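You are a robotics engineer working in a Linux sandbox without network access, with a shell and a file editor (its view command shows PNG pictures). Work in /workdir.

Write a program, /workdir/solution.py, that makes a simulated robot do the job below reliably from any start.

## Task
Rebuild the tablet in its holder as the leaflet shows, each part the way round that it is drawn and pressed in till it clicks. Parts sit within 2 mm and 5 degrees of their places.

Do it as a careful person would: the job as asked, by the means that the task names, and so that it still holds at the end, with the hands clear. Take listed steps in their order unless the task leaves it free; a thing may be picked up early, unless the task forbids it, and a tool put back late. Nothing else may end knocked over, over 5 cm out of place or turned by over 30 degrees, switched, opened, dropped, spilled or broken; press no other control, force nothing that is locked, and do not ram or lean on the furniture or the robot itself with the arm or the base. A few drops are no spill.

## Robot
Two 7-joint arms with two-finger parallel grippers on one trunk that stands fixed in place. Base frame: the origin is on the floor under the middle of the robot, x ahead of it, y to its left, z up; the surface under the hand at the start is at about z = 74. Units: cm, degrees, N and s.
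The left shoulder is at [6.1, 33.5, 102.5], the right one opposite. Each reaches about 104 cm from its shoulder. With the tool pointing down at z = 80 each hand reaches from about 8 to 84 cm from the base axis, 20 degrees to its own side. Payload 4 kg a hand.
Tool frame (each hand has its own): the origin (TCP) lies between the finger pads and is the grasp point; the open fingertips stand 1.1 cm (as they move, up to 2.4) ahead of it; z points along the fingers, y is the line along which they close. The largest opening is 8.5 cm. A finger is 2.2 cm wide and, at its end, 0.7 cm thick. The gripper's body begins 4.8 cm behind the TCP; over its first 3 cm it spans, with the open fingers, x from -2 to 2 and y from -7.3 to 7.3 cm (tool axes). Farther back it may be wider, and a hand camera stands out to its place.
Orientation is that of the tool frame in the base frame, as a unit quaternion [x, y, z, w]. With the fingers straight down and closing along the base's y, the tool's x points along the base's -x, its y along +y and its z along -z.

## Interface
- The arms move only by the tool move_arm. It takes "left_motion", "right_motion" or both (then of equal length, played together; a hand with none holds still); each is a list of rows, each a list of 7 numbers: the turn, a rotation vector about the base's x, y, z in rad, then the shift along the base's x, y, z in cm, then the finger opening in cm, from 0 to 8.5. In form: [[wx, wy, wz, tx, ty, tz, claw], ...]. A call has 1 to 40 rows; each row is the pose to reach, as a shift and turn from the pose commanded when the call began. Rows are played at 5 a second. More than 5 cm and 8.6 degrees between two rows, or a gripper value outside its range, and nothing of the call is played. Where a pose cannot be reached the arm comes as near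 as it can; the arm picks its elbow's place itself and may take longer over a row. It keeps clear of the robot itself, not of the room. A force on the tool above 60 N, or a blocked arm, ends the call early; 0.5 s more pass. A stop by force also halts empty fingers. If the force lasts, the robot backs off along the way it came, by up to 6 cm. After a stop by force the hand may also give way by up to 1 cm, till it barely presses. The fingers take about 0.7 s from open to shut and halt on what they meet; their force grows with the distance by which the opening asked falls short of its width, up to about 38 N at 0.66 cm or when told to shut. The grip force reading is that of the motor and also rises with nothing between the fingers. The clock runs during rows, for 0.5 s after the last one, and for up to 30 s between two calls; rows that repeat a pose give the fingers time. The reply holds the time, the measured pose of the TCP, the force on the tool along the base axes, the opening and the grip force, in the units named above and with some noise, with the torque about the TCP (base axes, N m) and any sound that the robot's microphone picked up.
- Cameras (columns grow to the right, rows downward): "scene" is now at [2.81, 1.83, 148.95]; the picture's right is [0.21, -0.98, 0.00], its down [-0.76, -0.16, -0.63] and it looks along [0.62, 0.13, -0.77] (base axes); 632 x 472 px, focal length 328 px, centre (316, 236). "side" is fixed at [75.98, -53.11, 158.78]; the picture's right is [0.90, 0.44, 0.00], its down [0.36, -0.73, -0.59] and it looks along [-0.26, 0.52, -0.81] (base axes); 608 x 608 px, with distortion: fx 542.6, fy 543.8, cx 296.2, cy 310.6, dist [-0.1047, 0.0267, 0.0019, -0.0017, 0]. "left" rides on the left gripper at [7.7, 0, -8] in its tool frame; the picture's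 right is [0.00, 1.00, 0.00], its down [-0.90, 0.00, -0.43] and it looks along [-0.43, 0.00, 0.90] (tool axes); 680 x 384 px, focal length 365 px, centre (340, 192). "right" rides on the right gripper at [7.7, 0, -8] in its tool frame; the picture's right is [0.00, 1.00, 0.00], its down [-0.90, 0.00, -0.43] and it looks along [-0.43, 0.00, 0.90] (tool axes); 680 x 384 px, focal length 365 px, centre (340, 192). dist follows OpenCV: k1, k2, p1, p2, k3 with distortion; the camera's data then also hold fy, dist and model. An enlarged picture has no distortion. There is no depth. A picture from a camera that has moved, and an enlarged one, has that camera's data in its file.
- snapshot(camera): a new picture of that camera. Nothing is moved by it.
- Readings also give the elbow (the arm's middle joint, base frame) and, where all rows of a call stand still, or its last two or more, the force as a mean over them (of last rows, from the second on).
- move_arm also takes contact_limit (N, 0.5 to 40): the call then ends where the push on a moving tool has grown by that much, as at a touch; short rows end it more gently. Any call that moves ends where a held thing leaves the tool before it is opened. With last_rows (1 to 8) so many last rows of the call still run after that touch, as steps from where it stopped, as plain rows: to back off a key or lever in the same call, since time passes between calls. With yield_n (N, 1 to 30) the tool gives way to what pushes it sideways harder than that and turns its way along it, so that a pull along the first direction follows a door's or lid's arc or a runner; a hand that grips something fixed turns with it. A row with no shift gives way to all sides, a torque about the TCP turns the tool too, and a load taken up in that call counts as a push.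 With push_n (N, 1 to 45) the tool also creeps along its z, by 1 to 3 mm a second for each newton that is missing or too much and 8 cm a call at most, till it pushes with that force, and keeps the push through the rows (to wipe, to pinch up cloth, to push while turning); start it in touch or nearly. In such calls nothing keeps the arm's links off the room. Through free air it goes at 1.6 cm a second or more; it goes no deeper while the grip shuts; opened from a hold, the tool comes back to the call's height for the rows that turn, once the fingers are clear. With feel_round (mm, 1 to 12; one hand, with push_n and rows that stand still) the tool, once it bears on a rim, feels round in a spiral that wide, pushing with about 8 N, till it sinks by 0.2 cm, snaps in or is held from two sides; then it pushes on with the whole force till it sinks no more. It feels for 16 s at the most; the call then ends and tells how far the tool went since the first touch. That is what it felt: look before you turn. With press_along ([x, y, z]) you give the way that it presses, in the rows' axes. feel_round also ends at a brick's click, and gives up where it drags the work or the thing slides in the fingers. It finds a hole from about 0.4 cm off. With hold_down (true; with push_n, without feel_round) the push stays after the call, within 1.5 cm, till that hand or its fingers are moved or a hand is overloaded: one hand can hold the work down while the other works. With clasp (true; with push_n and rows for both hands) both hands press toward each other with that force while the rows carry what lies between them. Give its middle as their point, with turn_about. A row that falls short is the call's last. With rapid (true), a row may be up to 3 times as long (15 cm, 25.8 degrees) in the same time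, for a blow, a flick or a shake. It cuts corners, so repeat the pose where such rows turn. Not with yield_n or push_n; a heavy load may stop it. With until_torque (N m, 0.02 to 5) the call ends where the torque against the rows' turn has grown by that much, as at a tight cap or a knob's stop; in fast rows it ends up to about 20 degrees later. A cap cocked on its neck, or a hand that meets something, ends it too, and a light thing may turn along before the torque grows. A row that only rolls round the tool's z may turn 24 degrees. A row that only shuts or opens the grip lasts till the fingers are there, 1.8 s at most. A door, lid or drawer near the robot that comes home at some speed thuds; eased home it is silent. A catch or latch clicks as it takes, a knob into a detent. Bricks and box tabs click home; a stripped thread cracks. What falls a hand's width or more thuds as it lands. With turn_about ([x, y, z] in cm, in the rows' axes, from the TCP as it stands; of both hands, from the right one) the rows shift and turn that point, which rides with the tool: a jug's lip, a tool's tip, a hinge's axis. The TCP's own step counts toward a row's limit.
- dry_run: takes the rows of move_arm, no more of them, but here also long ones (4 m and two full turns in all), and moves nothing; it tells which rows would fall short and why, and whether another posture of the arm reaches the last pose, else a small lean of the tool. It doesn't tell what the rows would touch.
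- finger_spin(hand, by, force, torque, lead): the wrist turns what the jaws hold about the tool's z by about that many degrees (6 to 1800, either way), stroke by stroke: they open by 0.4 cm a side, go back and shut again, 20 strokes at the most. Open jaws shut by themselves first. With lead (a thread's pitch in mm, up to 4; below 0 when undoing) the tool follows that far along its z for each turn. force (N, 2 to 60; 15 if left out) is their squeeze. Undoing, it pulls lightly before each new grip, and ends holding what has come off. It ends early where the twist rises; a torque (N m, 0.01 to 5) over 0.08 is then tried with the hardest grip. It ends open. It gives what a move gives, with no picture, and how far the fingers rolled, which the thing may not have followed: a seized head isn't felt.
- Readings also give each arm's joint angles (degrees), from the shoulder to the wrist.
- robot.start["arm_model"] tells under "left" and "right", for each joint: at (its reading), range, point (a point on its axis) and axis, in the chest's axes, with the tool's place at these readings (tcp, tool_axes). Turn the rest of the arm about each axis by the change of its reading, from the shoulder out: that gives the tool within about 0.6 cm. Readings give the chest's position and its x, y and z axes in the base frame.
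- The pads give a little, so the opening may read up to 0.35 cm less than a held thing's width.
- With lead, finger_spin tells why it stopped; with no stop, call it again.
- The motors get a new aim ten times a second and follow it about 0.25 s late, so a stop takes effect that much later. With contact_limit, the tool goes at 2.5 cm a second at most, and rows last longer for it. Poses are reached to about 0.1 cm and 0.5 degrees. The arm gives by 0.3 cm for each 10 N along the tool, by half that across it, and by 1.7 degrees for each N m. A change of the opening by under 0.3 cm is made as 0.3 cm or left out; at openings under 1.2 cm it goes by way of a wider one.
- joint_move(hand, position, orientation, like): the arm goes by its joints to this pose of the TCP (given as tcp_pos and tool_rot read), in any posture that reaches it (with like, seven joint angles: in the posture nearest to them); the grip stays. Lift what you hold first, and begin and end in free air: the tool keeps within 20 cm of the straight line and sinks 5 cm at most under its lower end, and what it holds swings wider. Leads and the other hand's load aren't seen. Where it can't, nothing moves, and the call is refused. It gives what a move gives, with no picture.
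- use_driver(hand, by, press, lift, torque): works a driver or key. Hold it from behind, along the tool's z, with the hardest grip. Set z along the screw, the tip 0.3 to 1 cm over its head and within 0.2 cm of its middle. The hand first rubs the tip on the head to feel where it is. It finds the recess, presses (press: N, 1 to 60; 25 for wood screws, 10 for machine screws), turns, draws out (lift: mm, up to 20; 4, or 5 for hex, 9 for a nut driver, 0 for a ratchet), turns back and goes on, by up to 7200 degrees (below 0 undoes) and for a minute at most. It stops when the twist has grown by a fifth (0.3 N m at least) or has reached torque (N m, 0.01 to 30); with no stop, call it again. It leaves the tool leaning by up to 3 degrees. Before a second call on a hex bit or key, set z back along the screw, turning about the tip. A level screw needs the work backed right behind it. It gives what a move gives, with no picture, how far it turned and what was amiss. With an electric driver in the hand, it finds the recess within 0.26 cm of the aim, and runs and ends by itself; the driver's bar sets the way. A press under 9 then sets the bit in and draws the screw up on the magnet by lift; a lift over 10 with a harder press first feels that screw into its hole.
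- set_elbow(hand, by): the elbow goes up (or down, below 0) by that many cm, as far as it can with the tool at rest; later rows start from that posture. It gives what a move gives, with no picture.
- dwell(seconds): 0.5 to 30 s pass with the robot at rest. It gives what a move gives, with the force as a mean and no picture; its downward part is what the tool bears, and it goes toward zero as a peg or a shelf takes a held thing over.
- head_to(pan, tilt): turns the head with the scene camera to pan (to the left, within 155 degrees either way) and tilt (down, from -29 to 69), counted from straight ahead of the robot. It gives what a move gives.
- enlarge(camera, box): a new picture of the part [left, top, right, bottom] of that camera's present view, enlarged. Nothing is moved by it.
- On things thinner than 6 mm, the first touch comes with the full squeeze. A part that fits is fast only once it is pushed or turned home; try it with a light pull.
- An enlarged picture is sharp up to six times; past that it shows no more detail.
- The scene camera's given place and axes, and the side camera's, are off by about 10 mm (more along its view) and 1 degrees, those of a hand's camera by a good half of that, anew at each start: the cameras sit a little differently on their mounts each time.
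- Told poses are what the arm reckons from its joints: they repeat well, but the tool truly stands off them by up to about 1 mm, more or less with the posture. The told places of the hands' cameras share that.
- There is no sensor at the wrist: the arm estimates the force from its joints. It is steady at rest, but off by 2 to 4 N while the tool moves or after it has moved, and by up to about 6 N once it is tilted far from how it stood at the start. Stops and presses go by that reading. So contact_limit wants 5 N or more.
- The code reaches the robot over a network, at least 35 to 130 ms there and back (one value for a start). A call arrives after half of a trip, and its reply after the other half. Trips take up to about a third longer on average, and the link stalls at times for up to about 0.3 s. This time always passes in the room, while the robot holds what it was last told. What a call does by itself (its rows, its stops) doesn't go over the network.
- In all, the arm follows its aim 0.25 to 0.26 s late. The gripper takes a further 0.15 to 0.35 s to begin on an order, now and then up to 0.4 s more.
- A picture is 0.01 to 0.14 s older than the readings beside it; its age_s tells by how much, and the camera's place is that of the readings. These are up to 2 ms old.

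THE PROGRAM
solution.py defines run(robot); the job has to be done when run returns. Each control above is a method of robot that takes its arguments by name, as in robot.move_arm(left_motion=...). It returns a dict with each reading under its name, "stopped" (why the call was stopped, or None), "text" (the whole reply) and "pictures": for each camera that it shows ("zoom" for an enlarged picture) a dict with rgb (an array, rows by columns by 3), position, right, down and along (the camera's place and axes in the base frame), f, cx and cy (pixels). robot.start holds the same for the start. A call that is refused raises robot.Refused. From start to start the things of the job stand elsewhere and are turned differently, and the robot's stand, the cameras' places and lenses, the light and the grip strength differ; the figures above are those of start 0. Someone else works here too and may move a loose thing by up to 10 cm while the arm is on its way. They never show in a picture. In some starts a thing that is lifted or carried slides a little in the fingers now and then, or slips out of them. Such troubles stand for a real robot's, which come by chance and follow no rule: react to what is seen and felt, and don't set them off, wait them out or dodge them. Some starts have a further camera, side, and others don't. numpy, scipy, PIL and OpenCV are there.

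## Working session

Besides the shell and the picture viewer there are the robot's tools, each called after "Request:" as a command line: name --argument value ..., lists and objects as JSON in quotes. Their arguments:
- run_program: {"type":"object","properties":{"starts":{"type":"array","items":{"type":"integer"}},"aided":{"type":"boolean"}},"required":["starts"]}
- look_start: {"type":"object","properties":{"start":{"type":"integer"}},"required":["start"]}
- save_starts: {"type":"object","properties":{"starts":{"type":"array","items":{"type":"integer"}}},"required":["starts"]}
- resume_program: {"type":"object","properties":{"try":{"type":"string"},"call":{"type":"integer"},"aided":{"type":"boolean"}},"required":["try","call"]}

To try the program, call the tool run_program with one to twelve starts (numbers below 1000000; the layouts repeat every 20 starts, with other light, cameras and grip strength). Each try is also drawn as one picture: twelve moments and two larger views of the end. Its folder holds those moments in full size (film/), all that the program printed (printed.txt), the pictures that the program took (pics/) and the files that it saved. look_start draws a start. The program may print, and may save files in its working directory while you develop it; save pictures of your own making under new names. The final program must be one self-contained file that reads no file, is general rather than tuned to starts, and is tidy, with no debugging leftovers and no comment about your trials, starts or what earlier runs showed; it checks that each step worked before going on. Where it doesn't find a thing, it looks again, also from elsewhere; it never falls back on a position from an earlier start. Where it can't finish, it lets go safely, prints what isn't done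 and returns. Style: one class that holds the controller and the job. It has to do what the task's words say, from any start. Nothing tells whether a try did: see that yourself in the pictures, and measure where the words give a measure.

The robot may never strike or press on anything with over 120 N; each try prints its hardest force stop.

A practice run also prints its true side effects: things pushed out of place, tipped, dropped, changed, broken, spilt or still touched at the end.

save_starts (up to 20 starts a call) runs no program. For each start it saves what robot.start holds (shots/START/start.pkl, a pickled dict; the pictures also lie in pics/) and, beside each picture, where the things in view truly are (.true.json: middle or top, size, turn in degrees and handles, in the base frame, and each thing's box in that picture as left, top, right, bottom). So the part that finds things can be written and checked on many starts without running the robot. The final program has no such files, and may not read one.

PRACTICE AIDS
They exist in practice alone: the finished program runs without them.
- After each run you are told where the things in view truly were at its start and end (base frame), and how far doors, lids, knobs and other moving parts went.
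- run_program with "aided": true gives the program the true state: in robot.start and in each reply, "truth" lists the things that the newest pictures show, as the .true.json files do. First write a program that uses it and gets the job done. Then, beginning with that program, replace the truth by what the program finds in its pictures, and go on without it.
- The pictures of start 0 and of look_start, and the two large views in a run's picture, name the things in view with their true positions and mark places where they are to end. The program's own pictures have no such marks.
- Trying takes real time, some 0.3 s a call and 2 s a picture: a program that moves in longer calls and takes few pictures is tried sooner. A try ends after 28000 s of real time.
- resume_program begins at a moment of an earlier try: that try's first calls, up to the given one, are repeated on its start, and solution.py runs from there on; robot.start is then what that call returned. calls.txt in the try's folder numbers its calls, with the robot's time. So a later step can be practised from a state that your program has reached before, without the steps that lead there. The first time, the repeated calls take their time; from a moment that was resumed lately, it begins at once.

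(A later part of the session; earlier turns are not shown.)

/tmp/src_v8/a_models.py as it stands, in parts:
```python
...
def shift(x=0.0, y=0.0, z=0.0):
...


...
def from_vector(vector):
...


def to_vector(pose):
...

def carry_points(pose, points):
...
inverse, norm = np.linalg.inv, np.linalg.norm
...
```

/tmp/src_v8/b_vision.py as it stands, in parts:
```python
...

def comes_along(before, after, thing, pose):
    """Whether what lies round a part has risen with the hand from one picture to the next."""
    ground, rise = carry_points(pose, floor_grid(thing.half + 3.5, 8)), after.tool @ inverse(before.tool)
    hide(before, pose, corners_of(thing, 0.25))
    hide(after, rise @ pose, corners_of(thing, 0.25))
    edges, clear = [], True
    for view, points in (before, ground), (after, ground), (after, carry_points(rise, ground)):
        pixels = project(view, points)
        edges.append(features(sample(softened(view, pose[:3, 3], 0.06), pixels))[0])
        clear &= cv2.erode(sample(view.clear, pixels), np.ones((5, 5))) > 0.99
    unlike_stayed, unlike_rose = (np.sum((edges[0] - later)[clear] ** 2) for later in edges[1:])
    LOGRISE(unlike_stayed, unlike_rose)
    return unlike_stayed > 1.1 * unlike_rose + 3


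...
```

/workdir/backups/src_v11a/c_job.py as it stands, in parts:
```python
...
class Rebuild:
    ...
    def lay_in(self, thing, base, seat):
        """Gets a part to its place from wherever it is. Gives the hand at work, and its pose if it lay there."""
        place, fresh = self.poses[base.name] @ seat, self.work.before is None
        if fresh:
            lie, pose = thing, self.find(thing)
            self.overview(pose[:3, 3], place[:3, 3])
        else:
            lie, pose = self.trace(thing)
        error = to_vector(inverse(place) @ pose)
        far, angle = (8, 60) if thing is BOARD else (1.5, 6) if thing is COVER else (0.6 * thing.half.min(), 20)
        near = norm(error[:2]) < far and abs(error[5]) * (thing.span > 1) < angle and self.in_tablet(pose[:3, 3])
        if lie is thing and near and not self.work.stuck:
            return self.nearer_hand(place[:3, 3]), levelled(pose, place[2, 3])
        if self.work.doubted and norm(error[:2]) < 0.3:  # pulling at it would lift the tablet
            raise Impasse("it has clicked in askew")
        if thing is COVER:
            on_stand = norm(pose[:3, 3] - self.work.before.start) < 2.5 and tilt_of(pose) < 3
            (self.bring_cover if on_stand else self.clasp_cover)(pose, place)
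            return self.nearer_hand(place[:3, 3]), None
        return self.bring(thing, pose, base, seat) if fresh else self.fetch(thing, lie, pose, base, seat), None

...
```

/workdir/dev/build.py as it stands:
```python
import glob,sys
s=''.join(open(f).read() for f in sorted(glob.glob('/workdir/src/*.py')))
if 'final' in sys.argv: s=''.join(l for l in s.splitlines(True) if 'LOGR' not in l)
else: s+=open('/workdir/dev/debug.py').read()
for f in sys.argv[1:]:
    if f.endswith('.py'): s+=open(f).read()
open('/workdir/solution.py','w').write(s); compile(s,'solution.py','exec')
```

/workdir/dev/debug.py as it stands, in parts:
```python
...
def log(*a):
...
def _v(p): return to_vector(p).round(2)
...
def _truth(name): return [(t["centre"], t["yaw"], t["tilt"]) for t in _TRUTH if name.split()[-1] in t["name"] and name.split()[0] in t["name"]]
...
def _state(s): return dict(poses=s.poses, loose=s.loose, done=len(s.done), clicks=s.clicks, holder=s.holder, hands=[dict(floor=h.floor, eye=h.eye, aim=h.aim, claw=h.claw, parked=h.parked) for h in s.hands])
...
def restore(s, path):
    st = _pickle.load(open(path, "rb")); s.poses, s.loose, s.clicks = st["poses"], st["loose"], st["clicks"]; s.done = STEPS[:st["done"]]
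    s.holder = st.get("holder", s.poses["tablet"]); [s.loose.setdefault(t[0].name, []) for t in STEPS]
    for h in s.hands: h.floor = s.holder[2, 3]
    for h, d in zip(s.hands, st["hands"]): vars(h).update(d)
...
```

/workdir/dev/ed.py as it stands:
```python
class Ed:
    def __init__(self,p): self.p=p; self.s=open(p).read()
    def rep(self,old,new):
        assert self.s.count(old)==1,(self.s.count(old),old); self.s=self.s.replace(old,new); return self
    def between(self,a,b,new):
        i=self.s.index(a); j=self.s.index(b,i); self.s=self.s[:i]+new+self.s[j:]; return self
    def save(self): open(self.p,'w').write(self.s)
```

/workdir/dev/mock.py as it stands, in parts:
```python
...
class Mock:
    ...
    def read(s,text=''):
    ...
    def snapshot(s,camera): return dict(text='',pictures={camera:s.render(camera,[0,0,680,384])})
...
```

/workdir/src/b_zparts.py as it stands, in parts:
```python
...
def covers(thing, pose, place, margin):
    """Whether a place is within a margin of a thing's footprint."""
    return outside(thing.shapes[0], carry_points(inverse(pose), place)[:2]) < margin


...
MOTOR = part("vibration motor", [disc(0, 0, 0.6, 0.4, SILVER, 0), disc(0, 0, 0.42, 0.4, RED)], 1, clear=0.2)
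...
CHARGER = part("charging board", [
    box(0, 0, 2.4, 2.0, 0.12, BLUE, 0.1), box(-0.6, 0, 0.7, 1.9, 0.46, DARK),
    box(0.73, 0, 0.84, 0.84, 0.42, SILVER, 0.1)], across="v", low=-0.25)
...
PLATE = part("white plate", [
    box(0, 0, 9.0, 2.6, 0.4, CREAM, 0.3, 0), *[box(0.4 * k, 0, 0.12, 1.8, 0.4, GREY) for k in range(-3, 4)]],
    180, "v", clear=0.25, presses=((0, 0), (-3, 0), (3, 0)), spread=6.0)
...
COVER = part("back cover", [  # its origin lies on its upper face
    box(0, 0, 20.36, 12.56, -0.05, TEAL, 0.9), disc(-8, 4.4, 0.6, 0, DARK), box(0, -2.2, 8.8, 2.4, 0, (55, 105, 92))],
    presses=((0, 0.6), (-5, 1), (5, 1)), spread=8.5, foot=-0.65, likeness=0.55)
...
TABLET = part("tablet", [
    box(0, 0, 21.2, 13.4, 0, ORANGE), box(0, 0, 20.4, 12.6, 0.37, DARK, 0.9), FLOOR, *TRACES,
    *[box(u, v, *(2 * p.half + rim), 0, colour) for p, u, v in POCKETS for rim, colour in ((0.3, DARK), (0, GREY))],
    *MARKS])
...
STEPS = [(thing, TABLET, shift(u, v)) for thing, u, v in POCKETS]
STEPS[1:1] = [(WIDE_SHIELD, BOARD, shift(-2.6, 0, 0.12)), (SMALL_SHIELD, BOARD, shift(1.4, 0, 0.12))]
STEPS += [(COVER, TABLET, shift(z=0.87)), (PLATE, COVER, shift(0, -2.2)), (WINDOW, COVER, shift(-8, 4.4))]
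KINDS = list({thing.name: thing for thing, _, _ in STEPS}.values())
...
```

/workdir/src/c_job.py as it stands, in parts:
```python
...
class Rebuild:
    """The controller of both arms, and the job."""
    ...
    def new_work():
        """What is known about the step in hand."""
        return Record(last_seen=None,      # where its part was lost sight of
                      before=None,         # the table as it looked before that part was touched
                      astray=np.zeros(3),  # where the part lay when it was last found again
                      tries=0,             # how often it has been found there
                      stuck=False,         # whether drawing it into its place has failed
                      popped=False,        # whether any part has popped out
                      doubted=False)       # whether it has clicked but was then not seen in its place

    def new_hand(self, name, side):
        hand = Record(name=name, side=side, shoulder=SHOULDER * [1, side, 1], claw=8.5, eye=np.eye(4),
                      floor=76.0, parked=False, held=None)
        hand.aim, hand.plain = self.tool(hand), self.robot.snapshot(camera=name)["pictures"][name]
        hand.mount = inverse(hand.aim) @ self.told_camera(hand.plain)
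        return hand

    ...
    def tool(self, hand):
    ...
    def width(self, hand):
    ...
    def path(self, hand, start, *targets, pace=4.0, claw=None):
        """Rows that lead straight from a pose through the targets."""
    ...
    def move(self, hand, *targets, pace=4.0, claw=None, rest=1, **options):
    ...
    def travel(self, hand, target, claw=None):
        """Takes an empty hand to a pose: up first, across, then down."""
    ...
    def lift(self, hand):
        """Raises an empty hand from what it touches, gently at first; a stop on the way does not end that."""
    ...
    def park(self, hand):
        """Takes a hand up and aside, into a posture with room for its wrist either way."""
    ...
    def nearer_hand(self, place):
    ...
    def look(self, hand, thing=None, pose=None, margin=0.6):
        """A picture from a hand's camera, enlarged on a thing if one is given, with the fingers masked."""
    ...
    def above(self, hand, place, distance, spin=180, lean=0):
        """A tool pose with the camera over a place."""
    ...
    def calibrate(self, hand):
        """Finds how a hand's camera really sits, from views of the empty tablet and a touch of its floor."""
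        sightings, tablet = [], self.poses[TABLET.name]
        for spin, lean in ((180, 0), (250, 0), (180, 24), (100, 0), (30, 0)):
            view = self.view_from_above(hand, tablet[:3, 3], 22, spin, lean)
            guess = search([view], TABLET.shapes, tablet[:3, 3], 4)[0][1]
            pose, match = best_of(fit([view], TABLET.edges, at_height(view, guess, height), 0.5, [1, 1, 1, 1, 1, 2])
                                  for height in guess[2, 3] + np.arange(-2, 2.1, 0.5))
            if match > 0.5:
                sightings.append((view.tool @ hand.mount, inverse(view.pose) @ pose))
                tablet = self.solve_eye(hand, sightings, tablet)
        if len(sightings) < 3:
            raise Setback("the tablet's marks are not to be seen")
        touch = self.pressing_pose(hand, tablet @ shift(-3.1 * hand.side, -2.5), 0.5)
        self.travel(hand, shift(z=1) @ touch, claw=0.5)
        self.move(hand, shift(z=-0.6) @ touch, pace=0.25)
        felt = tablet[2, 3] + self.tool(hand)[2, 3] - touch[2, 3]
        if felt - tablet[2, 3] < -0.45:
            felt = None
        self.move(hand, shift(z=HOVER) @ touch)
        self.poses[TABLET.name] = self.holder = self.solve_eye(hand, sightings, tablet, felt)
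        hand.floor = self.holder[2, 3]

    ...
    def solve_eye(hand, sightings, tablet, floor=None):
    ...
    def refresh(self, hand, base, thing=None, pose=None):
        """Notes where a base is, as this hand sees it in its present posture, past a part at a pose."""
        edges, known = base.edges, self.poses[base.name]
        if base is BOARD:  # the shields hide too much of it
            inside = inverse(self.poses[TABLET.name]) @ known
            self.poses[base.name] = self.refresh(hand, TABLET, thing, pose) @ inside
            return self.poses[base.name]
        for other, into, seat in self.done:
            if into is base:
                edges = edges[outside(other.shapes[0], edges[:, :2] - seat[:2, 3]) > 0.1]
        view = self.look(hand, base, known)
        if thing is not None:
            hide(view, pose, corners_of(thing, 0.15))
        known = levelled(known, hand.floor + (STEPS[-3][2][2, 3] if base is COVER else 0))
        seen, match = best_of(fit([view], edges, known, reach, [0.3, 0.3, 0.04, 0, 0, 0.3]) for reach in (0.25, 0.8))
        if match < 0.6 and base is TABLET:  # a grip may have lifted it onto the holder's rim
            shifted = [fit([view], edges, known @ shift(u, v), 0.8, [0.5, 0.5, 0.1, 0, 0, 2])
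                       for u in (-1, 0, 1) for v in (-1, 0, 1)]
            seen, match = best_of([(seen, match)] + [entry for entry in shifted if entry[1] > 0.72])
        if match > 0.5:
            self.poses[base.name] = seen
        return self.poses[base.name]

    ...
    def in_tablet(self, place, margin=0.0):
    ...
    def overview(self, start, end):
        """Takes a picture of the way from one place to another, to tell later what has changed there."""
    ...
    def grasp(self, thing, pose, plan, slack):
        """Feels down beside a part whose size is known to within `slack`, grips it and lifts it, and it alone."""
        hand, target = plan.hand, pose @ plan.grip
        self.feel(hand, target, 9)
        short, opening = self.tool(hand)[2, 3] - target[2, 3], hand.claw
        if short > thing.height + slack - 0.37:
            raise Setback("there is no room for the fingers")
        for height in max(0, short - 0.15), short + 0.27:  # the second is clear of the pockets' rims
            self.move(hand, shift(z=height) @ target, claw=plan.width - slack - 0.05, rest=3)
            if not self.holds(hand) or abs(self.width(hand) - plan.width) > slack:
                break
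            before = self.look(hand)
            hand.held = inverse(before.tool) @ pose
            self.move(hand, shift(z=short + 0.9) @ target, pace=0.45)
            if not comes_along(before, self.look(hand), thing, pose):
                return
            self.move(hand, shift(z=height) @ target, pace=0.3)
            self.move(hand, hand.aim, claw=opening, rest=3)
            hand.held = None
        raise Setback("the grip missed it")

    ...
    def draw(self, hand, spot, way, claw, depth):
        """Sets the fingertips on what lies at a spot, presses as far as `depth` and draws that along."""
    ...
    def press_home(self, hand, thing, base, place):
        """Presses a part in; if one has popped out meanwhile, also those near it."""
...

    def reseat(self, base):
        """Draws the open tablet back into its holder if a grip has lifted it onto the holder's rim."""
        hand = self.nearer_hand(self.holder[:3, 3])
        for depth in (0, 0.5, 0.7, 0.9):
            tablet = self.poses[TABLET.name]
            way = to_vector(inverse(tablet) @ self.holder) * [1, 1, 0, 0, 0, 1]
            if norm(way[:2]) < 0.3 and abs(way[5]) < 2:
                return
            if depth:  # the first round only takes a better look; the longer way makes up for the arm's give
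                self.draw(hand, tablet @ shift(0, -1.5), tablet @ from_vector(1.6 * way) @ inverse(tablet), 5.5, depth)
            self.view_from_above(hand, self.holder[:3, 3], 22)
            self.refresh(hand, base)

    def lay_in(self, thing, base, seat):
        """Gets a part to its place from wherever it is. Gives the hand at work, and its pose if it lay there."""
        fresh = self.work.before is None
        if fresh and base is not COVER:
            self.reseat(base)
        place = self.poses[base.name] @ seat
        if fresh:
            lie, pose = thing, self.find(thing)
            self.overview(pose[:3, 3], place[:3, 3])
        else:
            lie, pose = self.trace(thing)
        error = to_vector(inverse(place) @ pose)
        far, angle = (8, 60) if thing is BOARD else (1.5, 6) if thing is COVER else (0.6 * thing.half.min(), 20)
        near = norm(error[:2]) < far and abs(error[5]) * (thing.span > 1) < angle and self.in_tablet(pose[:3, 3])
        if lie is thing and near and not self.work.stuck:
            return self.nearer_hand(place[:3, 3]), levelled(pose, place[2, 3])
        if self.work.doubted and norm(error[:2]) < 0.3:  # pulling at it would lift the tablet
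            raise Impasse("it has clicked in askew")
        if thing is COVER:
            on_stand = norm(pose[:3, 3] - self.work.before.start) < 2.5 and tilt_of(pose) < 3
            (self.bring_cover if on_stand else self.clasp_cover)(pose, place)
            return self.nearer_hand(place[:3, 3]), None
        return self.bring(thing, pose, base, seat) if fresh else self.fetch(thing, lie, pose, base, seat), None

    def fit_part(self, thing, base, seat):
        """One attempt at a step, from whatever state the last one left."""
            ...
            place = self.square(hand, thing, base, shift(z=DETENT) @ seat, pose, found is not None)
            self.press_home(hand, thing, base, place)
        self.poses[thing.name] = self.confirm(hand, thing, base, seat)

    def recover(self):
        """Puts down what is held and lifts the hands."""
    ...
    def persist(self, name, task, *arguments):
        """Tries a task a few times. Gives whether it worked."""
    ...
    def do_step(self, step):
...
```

View /workdir/dev/a.png

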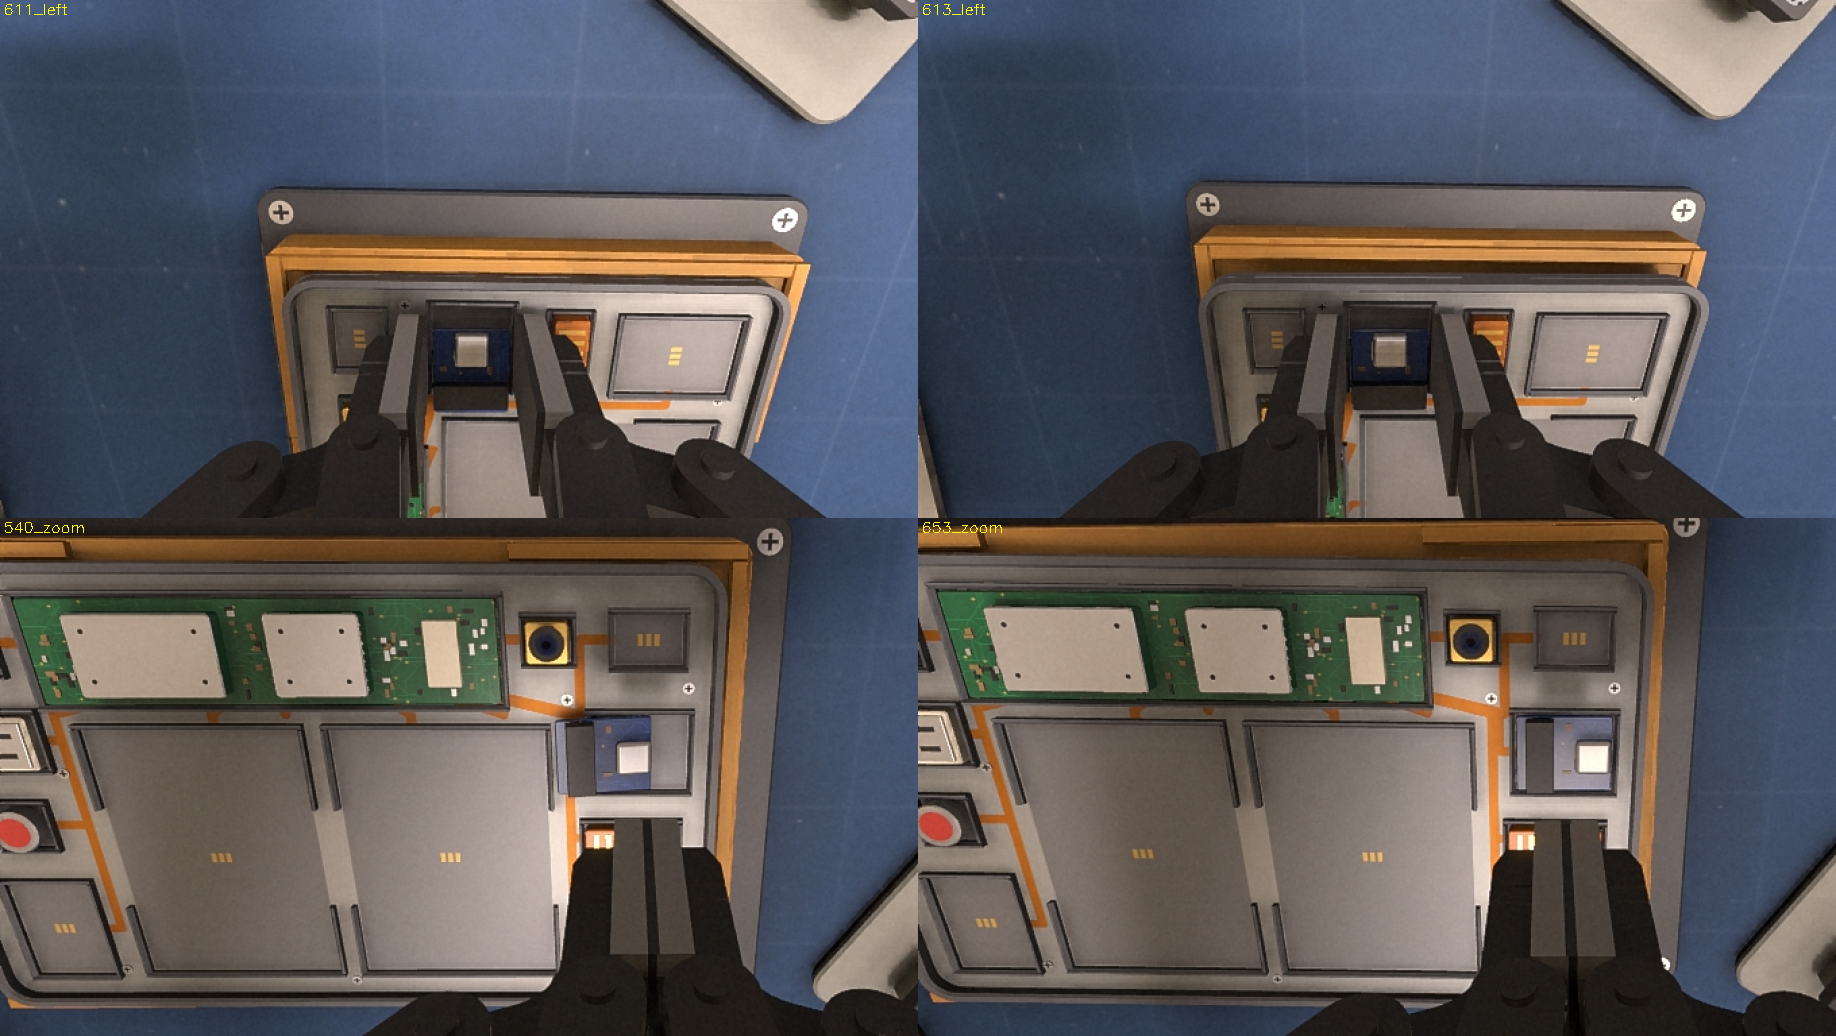

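```bash
cd /workdir && python3 - <<'E'
import sys; sys.path.insert(0,'dev')
from ed import Ed
e=Ed('src/b_vision.py')
e.rep('''def comes_along(before, after, thing, pose):
    """Whether what lies round a part has risen with the hand from one picture to the next."""
''','''def comes_along(before, after, thing, pose, region):
    """Whether what lies round a part, in the same region, has risen with the hand from one picture to the next."""
''')
e.rep('''    edges, clear = [], True
    for view, points in (before, ground)''','''    edges, clear = [], region(ground) == region(pose[:3, 3])
    for view, points in (before, ground)''')
e.save()
e=Ed('src/b_zparts.py')
e.rep("carry_points(inverse(pose), place)[:2]) < margin","carry_points(inverse(pose), place)[..., :2]) < margin")
e.rep('''STEPS += [(COVER, TABLET, shift(z=0.87)), (PLATE''','''CLOSED = shift(z=0.87)
STEPS += [(COVER, TABLET, CLOSED), (PLATE''')
e.save()
e=Ed('src/c_job.py')
e.rep("(STEPS[-3][2][2, 3] if base is COVER else 0)","(CLOSED[2, 3] if base is COVER else 0)")
e.rep('''                      popped=False,        # whether any part has popped out
''','''                      jolted=False,        # whether a grip may have lifted the tablet
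                      popped=False,        # whether any part has popped out
''')
e.rep("floor=76.0, parked=False, held=None)","holder=None, floor=76.0, parked=False, held=None)")
e.rep('''        self.poses[TABLET.name] = self.holder = self.solve_eye(hand, sightings, tablet, felt)
''','''        self.poses[TABLET.name] = self.holder = hand.holder = self.solve_eye(hand, sightings, tablet, felt)
''')
e.rep('''        for height in max(0, short - 0.15), short + 0.27:''','''        self.work.jolted |= self.in_tablet(pose[:3, 3])
        for height in max(0, short - 0.15), short + 0.27:''')
e.rep("comes_along(before, self.look(hand), thing, pose):","comes_along(before, self.look(hand), thing, pose, lambda places: self.in_tablet(places, -0.4)):")
s=open('src/c_job.py').read()
old=s[s.index("    def reseat(self, base):"):s.index("    def lay_in(")]
e.rep(old,'''    def reseat(self, thing, base, seat):
        """Draws the tablet back into its holder if it has come to lie on the holder's rim."""
        hand, self.work.jolted = self.nearer_hand(self.holder[:3, 3]), False
        top, home, v = (COVER, hand.holder @ CLOSED, 1.5) if base is COVER else (TABLET, hand.holder, -1.5)
        for depth in (0.5, 0.7, 0.9, 0.9):
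            self.travel(hand, self.above(hand, home[:3, 3], 22), claw=8.5)
            self.refresh(hand, base, thing, self.poses[base.name] @ seat)
            pose = self.poses[top.name]
            way = to_vector(inverse(pose) @ home) * [1, 1, 0, 0, 0, 1]
            off = norm(way[:2]) + np.radians(abs(way[5])) * top.half[0]
            LOGRESEAT(self, way, off)
            if off < 0.1:
                return
            way *= 1.3 + 0.4 / off  # the arm gives, and the holder's far side stops the tablet
            self.draw(hand, pose @ shift(0, v), pose @ from_vector(way) @ inverse(pose), 5.5, depth)

''')
e.rep('''        fresh = self.work.before is None
        if fresh and base is not COVER:
            self.reseat(base)
        place = self.poses[base.name] @ seat
''','''        place, fresh = self.poses[base.name] @ seat, self.work.before is None
''')
e.rep('''            self.press_home(hand, thing, base, place)
''','''            self.press_home(hand, thing, base, place)
        if self.work.jolted:
            self.reseat(thing, base, seat)
''')
e.save()
E
grep -n "def outside" -A8 src/a_models.py; sed -n 60,116p dev/debug.py | cut -c1-260; sed -n 136,160p dev/debug.py
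```

```text
_wrap("calibrate", lambda s, r, h: log("eye", h.name, _v(h.eye), "tablet", _v(s.poses["tablet"])))
_se = Rebuild.solve_eye
def _solve(hand, sightings, tablet, floor=None):
    r = _se(hand, sightings, tablet, floor)
    if len(sightings) >= 5 or floor: log("  solve", _v(hand.eye), _v(r), floor)
    if floor:
        for t, s in sightings: log("      res", _v(inverse(r) @ t @ hand.eye @ s))
    return r
Rebuild.solve_eye = staticmethod(_solve)
_wrap("survey", lambda s, r, p, things: log("survey", p, {t.name: [(_v(q)[[0, 1, 2, 5]]).tolist() for q in s.loose[t.name]] for t in things}))
_wrap("plan", lambda s, r, t, p, g, *a: log("PLAN", t.name, r and (r.hand.name, "cost %.1f" % r.cost, "w", r.width, "post", s.posture(r.hand, g @ r.grip)[0][3:])))
_wrap("measure", lambda s, r, h, t, p, o, level=1: log("  measured", _v(r), "z-floor %.2f" % (r[2, 3] - h.floor), "match %.2f" % _VIEWS[-1].best[2]))
_wrap("pick", lambda s, r, t, p, plan: log("  held", _v(plan.grip @ plan.hand.held), "match %.2f" % _VIEWS[-1].best[2], "w", s.width(plan.hand)))
_lah = Rebuild.look_at_held
def _lah2(s, h, t):
    old = h.held
    try: return _lah(s, h, t)
    finally: log("  slid", _v(inverse(old) @ h.held), "match %.2f" % getattr(_VIEWS[-1], "best", (0, 0, -1))[2], "w", s.width(h))
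Rebuild.look_at_held = _lah2
_rf = Rebuild.refresh
def _rf2(s, h, b, *a):
    old = s.poses[b.name]; r = _rf(s, h, b, *a)
    if b is BOARD: return r
    log("  refresh", h.name[0], b.name, _v(inverse(old) @ r)[[0, 1, 2, 5]], "holder", _v(inverse(s.holder) @ r)[[0, 1, 5]] if b is TABLET else "", "match %.2f" % _VIEWS[-1].best[2]); return r
Rebuild.refresh = _rf2
_wrap("misfit", lambda s, r, *a: log("  CHECK", _v(inverse(r.place) @ r.pose)[[0, 1, 2, 5]], "match %.2f" % _VIEWS[-1].best[2], "" if r.face_up else "NOT FACE UP"))
_wrap("draw", lambda s, r, h, p, way, c, d: log("  DRAW", (way @ p - p)[:2, 3], d))
_wrap("prepare", lambda s, r: None)
_wrap("press", lambda s, r, *a: log("  PRESS clicks", s.clicks, "of", len(s.done) + 1))
_wrap("free_spot", lambda s, r, *a: log("  RELAY", _v(inverse(s.poses["tablet"]) @ r)))
_wrap("fit_part", lambda s, r, *a: None)
for _n in ("pinch_cover", "carry_cover", "lay_cover"): _wrap(_n, lambda s, r, *a, _n=_n: log("  done", _n, [(h.name, _v(h.held)) for h in s.hands if h.held is not None]))
def _truth(name): return [(t["centre"], t["yaw"], t["tilt"]) for t in _TRUTH if name.split()[-1] in t["name"] and name.split()[0] in t["name"]]
def _kind(t, lie): return "UP" if lie is t else "EDGE" if lie.height > t.height else "DOWN"
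def LOGREC(t, lie, score, match, new, ok, pose): log("     lie", _kind(t, lie), "%.2f %.2f new %.2f" % (score, match, new), int(ok), _v(pose).round(1))
def LOGRTROUBLE(t):
    if not isinstance(t, Setback):
        import traceback; log('!! CRASH', traceback.format_exc()); print('CRASH', repr(t))
def LOGRISE(stayed, rose): log("  rise: err stayed %.0f rose %.0f" % (stayed, rose), "ALONG" * int(stayed > 1.1 * rose + 3))
_ch = changes
def changes(*a):
    r = _ch(*a); log("  changes", [(round(float(p.area), 1), p.place[:2].round(1).tolist()) for p in sorted(r, key=lambda e: -e.area)[:5]]); return r
_wrap("recognise", lambda s, r, t, p, radius, o: log("  RECOGNISE", p, r and (_kind(t, r[0]), _v(r[1])), "truth", _truth(t.name)))
_wrap("drag", lambda s, r, p, h, c: log("  DRAG", p[:3, 3], c))
_wrap("turn_over", lambda s, r, *a: log("  TIPPED"))
_wrap("clear_away", lambda s, r, *a: log("  CLEARED"))
_wrap("grips_by_room", lambda s, r, lie, p: log("  GRIPS", s.work.tries, [a + "%+.1f" % q[:2, 3].sum() for a, q in r], "half"))
_ds = Rebuild.do_step
def _state(s): return dict(poses=s.poses, loose=s.loose, done=len(s.done), clicks=s.clicks, holder=s.holder, hands=[dict(floor=h.floor, eye=h.eye, aim=h.aim, claw=h.claw, parked=h.parked) for h in s.hands])
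def _ds2(s, step):
    log("STEP", len(s.done), step[0].name, "call", _CALLS[0]); _pickle.dump(_state(s), open("state%02d.pkl" % len(s.done), "wb"))
    if not _ds(s, step):
        log("GAVE UP", step[0].name); print("GAVE UP", step[0].name)
        if step[0] in (BOARD, COVER) or STOP_AT_FAILURE: return False
        s.clicks = len(s.done) + 1; s.poses[step[0].name] = s.poses[step[1].name] @ step[2]
    return True
Rebuild.do_step = _ds2
def run(robot):
    t0 = _time.time()
    try: main(_Counted(robot))
    except Exception as e:
        import traceback; log('!! CRASH', traceback.format_exc()); print('CRASH', repr(e))
    finally:
        builtins.print(len(_PRINTED), "lines;", [l for l in _PRINTED if "GAVE" in l or "CRASH" in l], _PRINTED[-1:])
        log("real", _time.time() - t0, "cpu", _time.process_time(), "views", len(_VIEWS))
        import resource; log('rss MB', resource.getrusage(0).ru_maxrss // 1024); out = [_packed(v) for v in _VIEWS]
        _pickle.dump(out, open("views.pkl", "wb"))
```

```bash
cd /workdir && python3 - <<'E'
import sys; sys.path.insert(0,'dev')
from ed import Ed
e=Ed('dev/debug.py')
e.rep("hands=[dict(floor=h.floor,","hands=[dict(holder=h.holder, floor=h.floor,")
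e.rep("for h in s.hands: h.floor = s.holder[2, 3]","for h in s.hands: h.floor, h.holder = s.holder[2, 3], s.holder")
e.rep("def LOGRISE(",'''def LOGRESEAT(s, way, off): log("  RESEAT", way[[0, 1, 5]], "off %.2f" % off, [(t["name"][:12], t["centre"], t["yaw"], t["tilt"]) for t in _TRUTH if any(w in t["name"] for w in ("large cam", "antenna", "back cover", "holder", "housing", "frame"))])
def LOGRISE(''')
e.save()
E
cat > dev/p_prep.py <<'E'

def main(robot):
    j = Rebuild(robot); j.persist("tablet", j.prepare)
    _pickle.dump(_state(j), open("state00.pkl", "wb"))
    for k in range(3):
        j.reseat(MOTOR, TABLET, STEPS[5][2])
        for h in j.hands: j.park(h)
    log([t["name"] for t in _TRUTH])
E
python3 dev/build.py dev/p_prep.py
```

```text
(no output)
```

Request:
run_program --starts '[146]' --aided true

```text
start 146: the program ran to its end; ended at 130 s after 68 calls; force stops 0; side effects: none; picture: runs/065_start146/film.png
truly, at the start (base frame, cm): main board middle [77.4, 39.7, 75.7], turned -81.0 degrees; large camera middle [73.0, -11.7, 75.8], turned -125.0 degrees; small camera middle [62.2, -18.2, 75.8], turned -126.0 degrees; card reader middle [63.9, -25.9, 75.7], turned -29.0 degrees; vibration motor middle [60.5, -10.5, 75.7], turned -121.0 degrees; headphone socket middle [68.2, -8.7, 75.8], turned -120.0 degrees; charging board middle [57.5, -15.2, 75.7], turned -121.0 degrees; antenna module middle [70.0, -16.5, 75.7], turned -33.0 degrees; loudspeaker middle [63.5, -5.7, 75.8], turned -122.0 degrees; loudspeaker middle [54.5, -19.9, 75.8], turned -119.0 degrees; tablet battery middle [68.2, 43.1, 75.7], turned -80.0 degrees; tablet battery middle [69.6, 33.6, 75.7], turned -80.0 degrees; wide shield middle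 [67.0, -21.2, 75.7], turned -32.0 degrees; small shield middle [59.2, -22.9, 75.7], turned -125.0 degrees; back cover middle [96.5, -13.5, 77.0], turned -114.0 degrees; camera window middle [65.2, -13.5, 75.7], turned -125.0 degrees
truly, at the end (base frame, cm): main board middle [77.4, 39.7, 75.7], turned -81.0 degrees; large camera middle [73.0, -11.7, 75.8], turned -125.0 degrees; small camera middle [62.2, -18.2, 75.8], turned -126.0 degrees; card reader middle [63.9, -25.9, 75.7], turned -29.0 degrees; vibration motor middle [60.5, -10.5, 75.7], turned -121.0 degrees; headphone socket middle [68.2, -8.7, 75.8], turned -120.0 degrees; charging board middle [57.5, -15.2, 75.7], turned -121.0 degrees; antenna module middle [70.0, -16.5, 75.7], turned -33.0 degrees; loudspeaker middle [63.5, -5.7, 75.8], turned -122.0 degrees; loudspeaker middle [54.5, -19.9, 75.8], turned -119.0 degrees; tablet battery middle [68.2, 43.1, 75.7], turned -80.0 degrees; tablet battery middle [69.6, 33.6, 75.7], turned -80.0 degrees; wide shield middle [67.0, -21.2, 75.7], turned -32.0 degrees; small shield middle [59.2, -22.9, 75.7], turned -125.0 degrees; back cover middle [96.5, -13.5, 77.0], turned -114.0 degrees; camera window middle [65.2, -13.5, 75.7], turned -125.0 degrees
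0 lines; [] []
```

```bash
cd /workdir && cp backups/solution_v14.py solution.py; grep "RESEAT\|eye\|refresh\|survey" runs/065_start146/log.txt | cut -c1-600; tail -4 runs/065_start146/log.txt
```

```text
  36.5 eye left [-0.23  0.34 -0.16  0.53  0.07  0.02] tablet [ 69.95  11.99  75.95   0.     0.   -89.88]
  71.2 eye right [ 0.19  0.05  0.98 -0.36 -0.41  0.33] tablet [ 69.96  12.04  75.97   0.     0.   -89.22]
  73.7 survey [ 69.33 -14.97  75.97] {'wide shield': [[67.07, -21.24, 75.49, -30.99]], 'small shield': [[59.38, -23.07, 75.49, -124.59]], 'large camera': [[72.93, -11.71, 75.51, -124.43]], 'small camera': [[62.31, -18.31, 75.51, -124.39]], 'vibration motor': [[60.46, -10.6, 75.51, -89.0]], 'card reader': [[64.15, -25.99, 75.53, -28.58]], 'antenna': [[70.0, -16.49, 75.52, -32.25]], 'charging board': [[56.85, -15.36, 74.34, -119.81]], 'headphone socket': [[68.16, -8.77, 75.49, -119.05]], 'loudspeaker': [[63.41, -5.85, 75.53, -120.9], [54.61, -20.14, 75.49, -118.42]], 'camera window': [[65.24, -1
  99.3 survey [71.6  39.06 75.97] {'main board': [[77.44, 39.64, 75.44, -81.01]], 'battery': [[68.22, 43.04, 75.5, -79.88], [69.68, 33.55, 75.4, -79.53]], 'white plate': [[60.69, 37.02, 75.49, -80.15]]}
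 107.9   refresh l tablet [ 0.01 -0.01 -0.02 -0.49] holder [ 0.01 -0.01 -0.49] match 0.99
 107.9   RESEAT [ 0.03 -0.   -0.17] off 0.06 [('large camera', [73.0, -11.7, 75.8], -125.0, 0), ('antenna modu', [70.0, -16.5, 75.7], -33.0, 0), ('back cover', [96.5, -13.5, 77.0], -114.0, 0)]
 116.5   refresh l tablet [ 0.01  0.01  0.01 -0.1 ] holder [ 0.03  0.01 -0.6 ] match 0.99
 116.5   RESEAT [ 0.01 -0.02 -0.06] off 0.03 [('large camera', [73.0, -11.7, 75.8], -125.0, 0), ('antenna modu', [70.0, -16.5, 75.7], -33.0, 0), ('back cover', [96.5, -13.5, 77.0], -114.0, 0)]
 124.9   refresh l tablet [-0.01 -0.    0.01 -0.05] holder [ 0.01  0.01 -0.64] match 0.98
 124.9   RESEAT [ 0.03 -0.02 -0.01] off 0.04 [('large camera', [73.0, -11.7, 75.8], -125.0, 0), ('antenna modu', [70.0, -16.5, 75.7], -33.0, 0), ('back cover', [96.5, -13.5, 77.0], -114.0, 0)]
 128.7       ['park'] l err [-0.02 -0.04  0.01] F [ 0.2  0.1 -0.5] w 8.47 0.2 q [-50  12 -38 101   8  70 100]
 129.7 ['main board', 'large camera', 'small camera', 'card reader', 'vibration motor', 'headphone socket', 'charging board', 'antenna module', 'loudspeaker', 'loudspeaker', 'tablet battery', 'tablet battery', 'wide shield', 'small shield', 'back cover', 'camera window']
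 129.7 real 100.78759551048279 cpu 35.312481683 views 32
 129.7 rss MB 228
```

```bash
cd /workdir && cat > dev/p_146.py <<'E'

_look0 = Rebuild.look
def _look1(s, hand, thing=None, *a, **k):
    v = _look0(s, hand, thing, *a, **k)
    if thing is CHARGER: log("      truth", _truth("charging board"), "tool", _v(s.tool(hand))[:3], "held", hand.held is not None and _v(s.tool(hand) @ hand.held)[:3])
    return v
Rebuild.look = _look1
_rel = Rebuild.release
def _rel2(self, hand, opening=0.3):
    self.robot.snapshot(camera=hand.name); log("   before release", _truth("charging board"))
    if hand.held is not None:
        self.work.last_seen, hand.held = (hand.aim @ hand.held)[:3, 3], None
    with suppress(Setback):
        self.move(hand, hand.aim, claw=min(8.5, self.width(hand) + opening), rest=3)
    self.robot.snapshot(camera=hand.name); log("   opened", _truth("charging board"))
    self.lift(hand)
    self.robot.snapshot(camera=hand.name); log("   lifted", _truth("charging board"))
Rebuild.release = _rel2
def main(robot):
    j = Rebuild(robot); aims = [h.aim for h in j.hands]; restore(j, "/workdir/runs/065_start146/state00.pkl")
    for h, a in zip(j.hands, aims): h.aim, h.parked, h.claw = a, a[2, 3] > 100, round(j.width(h)) * 1.0
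    j.done = STEPS[:8]; j.clicks = 8
    for t, _, _ in j.done: j.loose[t.name] = []
    j.poses.setdefault("main board", j.poses["tablet"] @ STEPS[0][2])
    for step in STEPS[8:9]:
        if not j.do_step(step): break
        j.done.append(step)
    for hand in j.hands: j.park(hand)
E
python3 dev/build.py dev/p_146.py
```

```text
(no output)
```

Request:
resume_program --try "064_start146" --call 464 --aided true

```text
start 146: the program ran to its end; ended at 729 s after 48 calls; force stops 0; side effects: none; picture: runs/066_start146/film.png
truly, at the start (base frame, cm): main board middle [77.4, 39.7, 75.7], turned -81.0 degrees; large camera middle [73.0, -11.7, 75.8], turned -125.0 degrees; small camera middle [62.2, -18.2, 75.8], turned -126.0 degrees; card reader middle [63.9, -25.9, 75.7], turned -29.0 degrees; vibration motor middle [60.5, -10.5, 75.7], turned -121.0 degrees; headphone socket middle [68.2, -8.7, 75.8], turned -120.0 degrees; charging board middle [57.5, -15.2, 75.7], turned -121.0 degrees; antenna module middle [70.0, -16.5, 75.7], turned -33.0 degrees; loudspeaker middle [63.5, -5.7, 75.8], turned -122.0 degrees; loudspeaker middle [54.5, -19.9, 75.8], turned -119.0 degrees; tablet battery middle [68.2, 43.1, 75.7], turned -80.0 degrees; tablet battery middle [69.6, 33.6, 75.7], turned -80.0 degrees; wide shield middle [67.0, -21.2, 75.7], turned -32.0 degrees; small shield middle [59.2, -22.9, 75.7], turned -125.0 degrees; back cover middle [96.5, -13.5, 77.0], turned -114.0 degrees; camera window middle [65.2, -13.5, 75.7], turned -125.0 degrees
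truly, at the end (base frame, cm): main board middle [74.2, 12.9, 76.2], turned -90.0 degrees; large camera middle [74.4, 20.1, 76.3], turned -90.0 degrees; small camera middle [74.5, 6.1, 76.2], turned -90.0 degrees; card reader middle [71.9, 20.1, 76.2], turned -90.0 degrees; vibration motor middle [69.5, 20.1, 76.2], turned -90.0 degrees; headphone socket middle [68.2, -8.7, 75.8], turned -120.0 degrees; charging board middle [71.6, 3.9, 76.2], turned -91.0 degrees; antenna module middle [69.1, 4.1, 76.2], turned -90.0 degrees; loudspeaker middle [63.5, -5.7, 75.8], turned -122.0 degrees; loudspeaker middle [54.5, -19.9, 75.8], turned -119.0 degrees; tablet battery middle [68.2, 43.1, 75.7], turned -80.0 degrees; tablet battery middle [69.6, 33.6, 75.7], turned -80.0 degrees; wide shield middle [74.2, 15.5, 76.3], turned -90.0 degrees; small shield middle [74.2, 11.5, 76.3], turned -90.0 degrees; back cover middle [96.5, -13.5, 77.0], turned -114.0 degrees; camera window middle [65.2, -13.5, 75.7], turned -125.0 degrees
0 lines; [] []
```

```bash
cd /workdir && cp backups/solution_v14.py solution.py; grep -v "^ *[0-9.]* *\['" runs/066*/log.txt | cut -c1-260 | head -90
```

```text
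 665.9 STEP 8 charging board call 3
 675.2 PLAN charging board ('left', 'cost 7.0', 'w', np.float64(2.0), 'post', array([-4.  , -0.05, -0.  , 90.78]))
 688.4       truth [([57.5, -15.2, 75.7], -121.0, 0)] tool [ 51.19 -13.06  81.3 ] held False
 688.4       truth [([57.5, -15.2, 75.7], -121.0, 0)] tool [ 51.19 -13.06  81.3 ] held False
 690.4       truth [([57.5, -15.2, 75.7], -121.0, 0)] tool [ 56.92 -15.15  81.23] held False
 690.4   measured [  57.4   -15.28   75.52   -0.     -0.   -120.73] z-floor -0.43 match 0.95
 696.9   rise: err stayed 10 rose 183 
 696.9       truth [([57.5, -15.2, 76.7], -121.0, 3)] tool [ 57.49 -15.08  78.89] held [ 57.4  -15.3   76.44]
 696.9   slid [-0.04  0.02 -0.   -0.   -0.   -0.01] match 0.98 w 1.98
 698.1   held [ 0.02  0.05 -0.06 -0.13  0.16 -0.01] match 0.98 w 1.98
 700.9       truth [([71.6, 4.0, 78.0], -89.0, 3)] tool [71.58  4.1  80.12] held [71.63  3.9  77.67]
 700.9   slid [-0.01 -0.09 -0.   -0.   -0.   -0.01] match 0.91 w 1.98
 700.9   refresh l tablet [ 0.13 -0.04 -0.01 -0.22] holder [ 0.13 -0.04 -0.22] match 0.97
 704.0    before release [([71.7, 3.8, 76.6], -89.0, 3)]
 705.7    opened [([71.7, 3.9, 76.3], -92.0, 0)]
 707.5    lifted [([71.7, 3.9, 76.3], -92.0, 0)]
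 711.0   refresh l tablet [-0.1   0.13  0.08 -0.31] holder [ 0.03  0.09 -0.53] match 0.96
 711.0       truth [([71.7, 3.9, 76.3], -92.0, 0)] tool [71.22  3.7  83.36] held False
 711.0   CHECK [ 0.03  0.04 -0.   -0.69] match 0.90 
 718.9    text: ['heard: snap']
 722.0   PRESS clicks 9 of 9
 723.0   refresh l tablet [-0.03  0.    0.01 -0.02] holder [-0.01  0.09 -0.55] match 0.98
 723.0       truth [([71.6, 3.9, 76.2], -91.0, 0)] tool [71.25  3.91 83.44] held False
 723.0   CHECK [ 0.01  0.02 -0.    1.02] match 0.91 
 729.3 real 48.84880518913269 cpu 2.15243237 views 13
 729.3 rss MB 189
```

```bash
cd /workdir && cat > dev/p_146b.py <<'E'

def changes(before, after, height):
    after.changed = np.ones(after.clear.shape, np.float32); return []
def main(robot):
    j = Rebuild(robot); aims = [h.aim for h in j.hands]; restore(j, "/workdir/runs/065_start146/state00.pkl")
    for h, a in zip(j.hands, aims): h.aim, h.parked, h.claw = a, a[2, 3] > 100, round(j.width(h)) * 1.0
    j.done = STEPS[:8]; j.clicks = 8
    for t, _, _ in STEPS[:9]: j.loose[t.name] = []
    j.poses.setdefault("main board", j.poses["tablet"] @ STEPS[0][2])
    place = j.poses["tablet"] @ STEPS[8][2]
    if j.reply["time_s"] < 800:
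        j.overview(np.array([57.4, -15.3, 75.5]), place[:3, 3]); j.work.last_seen = place[:3, 3]; j.work.stuck = True
    else:
        j.clicks = 9; j.work.jolted = True
    work = j.work; j.new_work = lambda: work
    j.do_step(STEPS[8])
    for hand in j.hands: j.park(hand)
E
python3 dev/build.py dev/p_146b.py
```

```text
(no output)
```

Request:
resume_program --try "064_start146" --call 545 --aided true

```text
start 146: the program ran to its end; ended at 948 s after 99 calls; force stops 0; side effects: none; picture: runs/067_start146/film.png
truly, at the start (base frame, cm): main board middle [77.4, 39.7, 75.7], turned -81.0 degrees; large camera middle [73.0, -11.7, 75.8], turned -125.0 degrees; small camera middle [62.2, -18.2, 75.8], turned -126.0 degrees; card reader middle [63.9, -25.9, 75.7], turned -29.0 degrees; vibration motor middle [60.5, -10.5, 75.7], turned -121.0 degrees; headphone socket middle [68.2, -8.7, 75.8], turned -120.0 degrees; charging board middle [57.5, -15.2, 75.7], turned -121.0 degrees; antenna module middle [70.0, -16.5, 75.7], turned -33.0 degrees; loudspeaker middle [63.5, -5.7, 75.8], turned -122.0 degrees; loudspeaker middle [54.5, -19.9, 75.8], turned -119.0 degrees; tablet battery middle [68.2, 43.1, 75.7], turned -80.0 degrees; tablet battery middle [69.6, 33.6, 75.7], turned -80.0 degrees; wide shield middle [67.0, -21.2, 75.7], turned -32.0 degrees; small shield middle [59.2, -22.9, 75.7], turned -125.0 degrees; back cover middle [96.5, -13.5, 77.0], turned -114.0 degrees; camera window middle [65.2, -13.5, 75.7], turned -125.0 degrees
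truly, at the end (base frame, cm): main board middle [74.2, 12.9, 76.2], turned -90.0 degrees; large camera middle [74.4, 20.1, 76.3], turned -90.0 degrees; card reader middle [71.9, 20.1, 76.2], turned -90.0 degrees; headphone socket middle [68.2, -8.7, 75.8], turned -120.0 degrees; charging board middle [71.6, 3.9, 76.2], turned -90.0 degrees; antenna module middle [69.1, 4.1, 76.2], turned -90.0 degrees; loudspeaker middle [63.5, -5.7, 75.8], turned -122.0 degrees; loudspeaker middle [54.5, -19.9, 75.8], turned -119.0 degrees; tablet battery middle [68.2, 43.1, 75.7], turned -80.0 degrees; tablet battery middle [69.6, 33.6, 75.7], turned -80.0 degrees; wide shield middle [74.1, 15.5, 76.3], turned -90.0 degrees; small shield middle [74.2, 11.5, 76.3], turned -90.0 degrees; back cover middle [96.5, -13.5, 77.0], turned -114.0 degrees; camera window middle [65.2, -13.5, 75.7], turned -125.0 degrees; stand plate middle [60.6, 37.1, 75.7], turned -80.0 degrees; parts board middle [69.3, 38.4, 74.7], turned -81.0 degrees
0 lines; [] []
```

Request:
resume_program --try "064_start146" --call 602 --aided true

```text
start 146: the program ran to its end; ended at 927 s after 36 calls; force stops 0; side effects: none; picture: runs/068_start146/film.png
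truly, at the start (base frame, cm): main board middle [77.4, 39.7, 75.7], turned -81.0 degrees; large camera middle [73.0, -11.7, 75.8], turned -125.0 degrees; small camera middle [62.2, -18.2, 75.8], turned -126.0 degrees; card reader middle [63.9, -25.9, 75.7], turned -29.0 degrees; vibration motor middle [60.5, -10.5, 75.7], turned -121.0 degrees; headphone socket middle [68.2, -8.7, 75.8], turned -120.0 degrees; charging board middle [57.5, -15.2, 75.7], turned -121.0 degrees; antenna module middle [70.0, -16.5, 75.7], turned -33.0 degrees; loudspeaker middle [63.5, -5.7, 75.8], turned -122.0 degrees; loudspeaker middle [54.5, -19.9, 75.8], turned -119.0 degrees; tablet battery middle [68.2, 43.1, 75.7], turned -80.0 degrees; tablet battery middle [69.6, 33.6, 75.7], turned -80.0 degrees; wide shield middle [67.0, -21.2, 75.7], turned -32.0 degrees; small shield middle [59.2, -22.9, 75.7], turned -125.0 degrees; back cover middle [96.5, -13.5, 77.0], turned -114.0 degrees; camera window middle [65.2, -13.5, 75.7], turned -125.0 degrees
truly, at the end (base frame, cm): main board middle [74.1, 12.7, 76.3], turned -91.0 degrees; large camera middle [74.4, 19.9, 76.3], turned -91.0 degrees; small camera middle [74.3, 5.9, 76.4], turned -91.0 degrees; card reader middle [71.9, 20.0, 76.2], turned -91.0 degrees; vibration motor middle [69.5, 20.0, 76.2], turned -91.0 degrees; headphone socket middle [68.2, -8.7, 75.8], turned -120.0 degrees; charging board middle [71.3, 3.8, 76.4], turned -90.0 degrees; antenna module middle [68.8, 4.0, 76.4], turned -91.0 degrees; loudspeaker middle [63.5, -5.7, 75.8], turned -122.0 degrees; loudspeaker middle [54.5, -19.9, 75.8], turned -119.0 degrees; tablet battery middle [68.2, 43.1, 75.7], turned -80.0 degrees; tablet battery middle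 [69.6, 33.6, 75.7], turned -80.0 degrees; wide shield middle [74.1, 15.3, 76.4], turned -91.0 degrees; small shield middle [74.1, 11.3, 76.4], turned -91.0 degrees; back cover middle [96.5, -13.5, 77.0], turned -114.0 degrees; camera window middle [65.2, -13.5, 75.7], turned -125.0 degrees
0 lines; [] []
```

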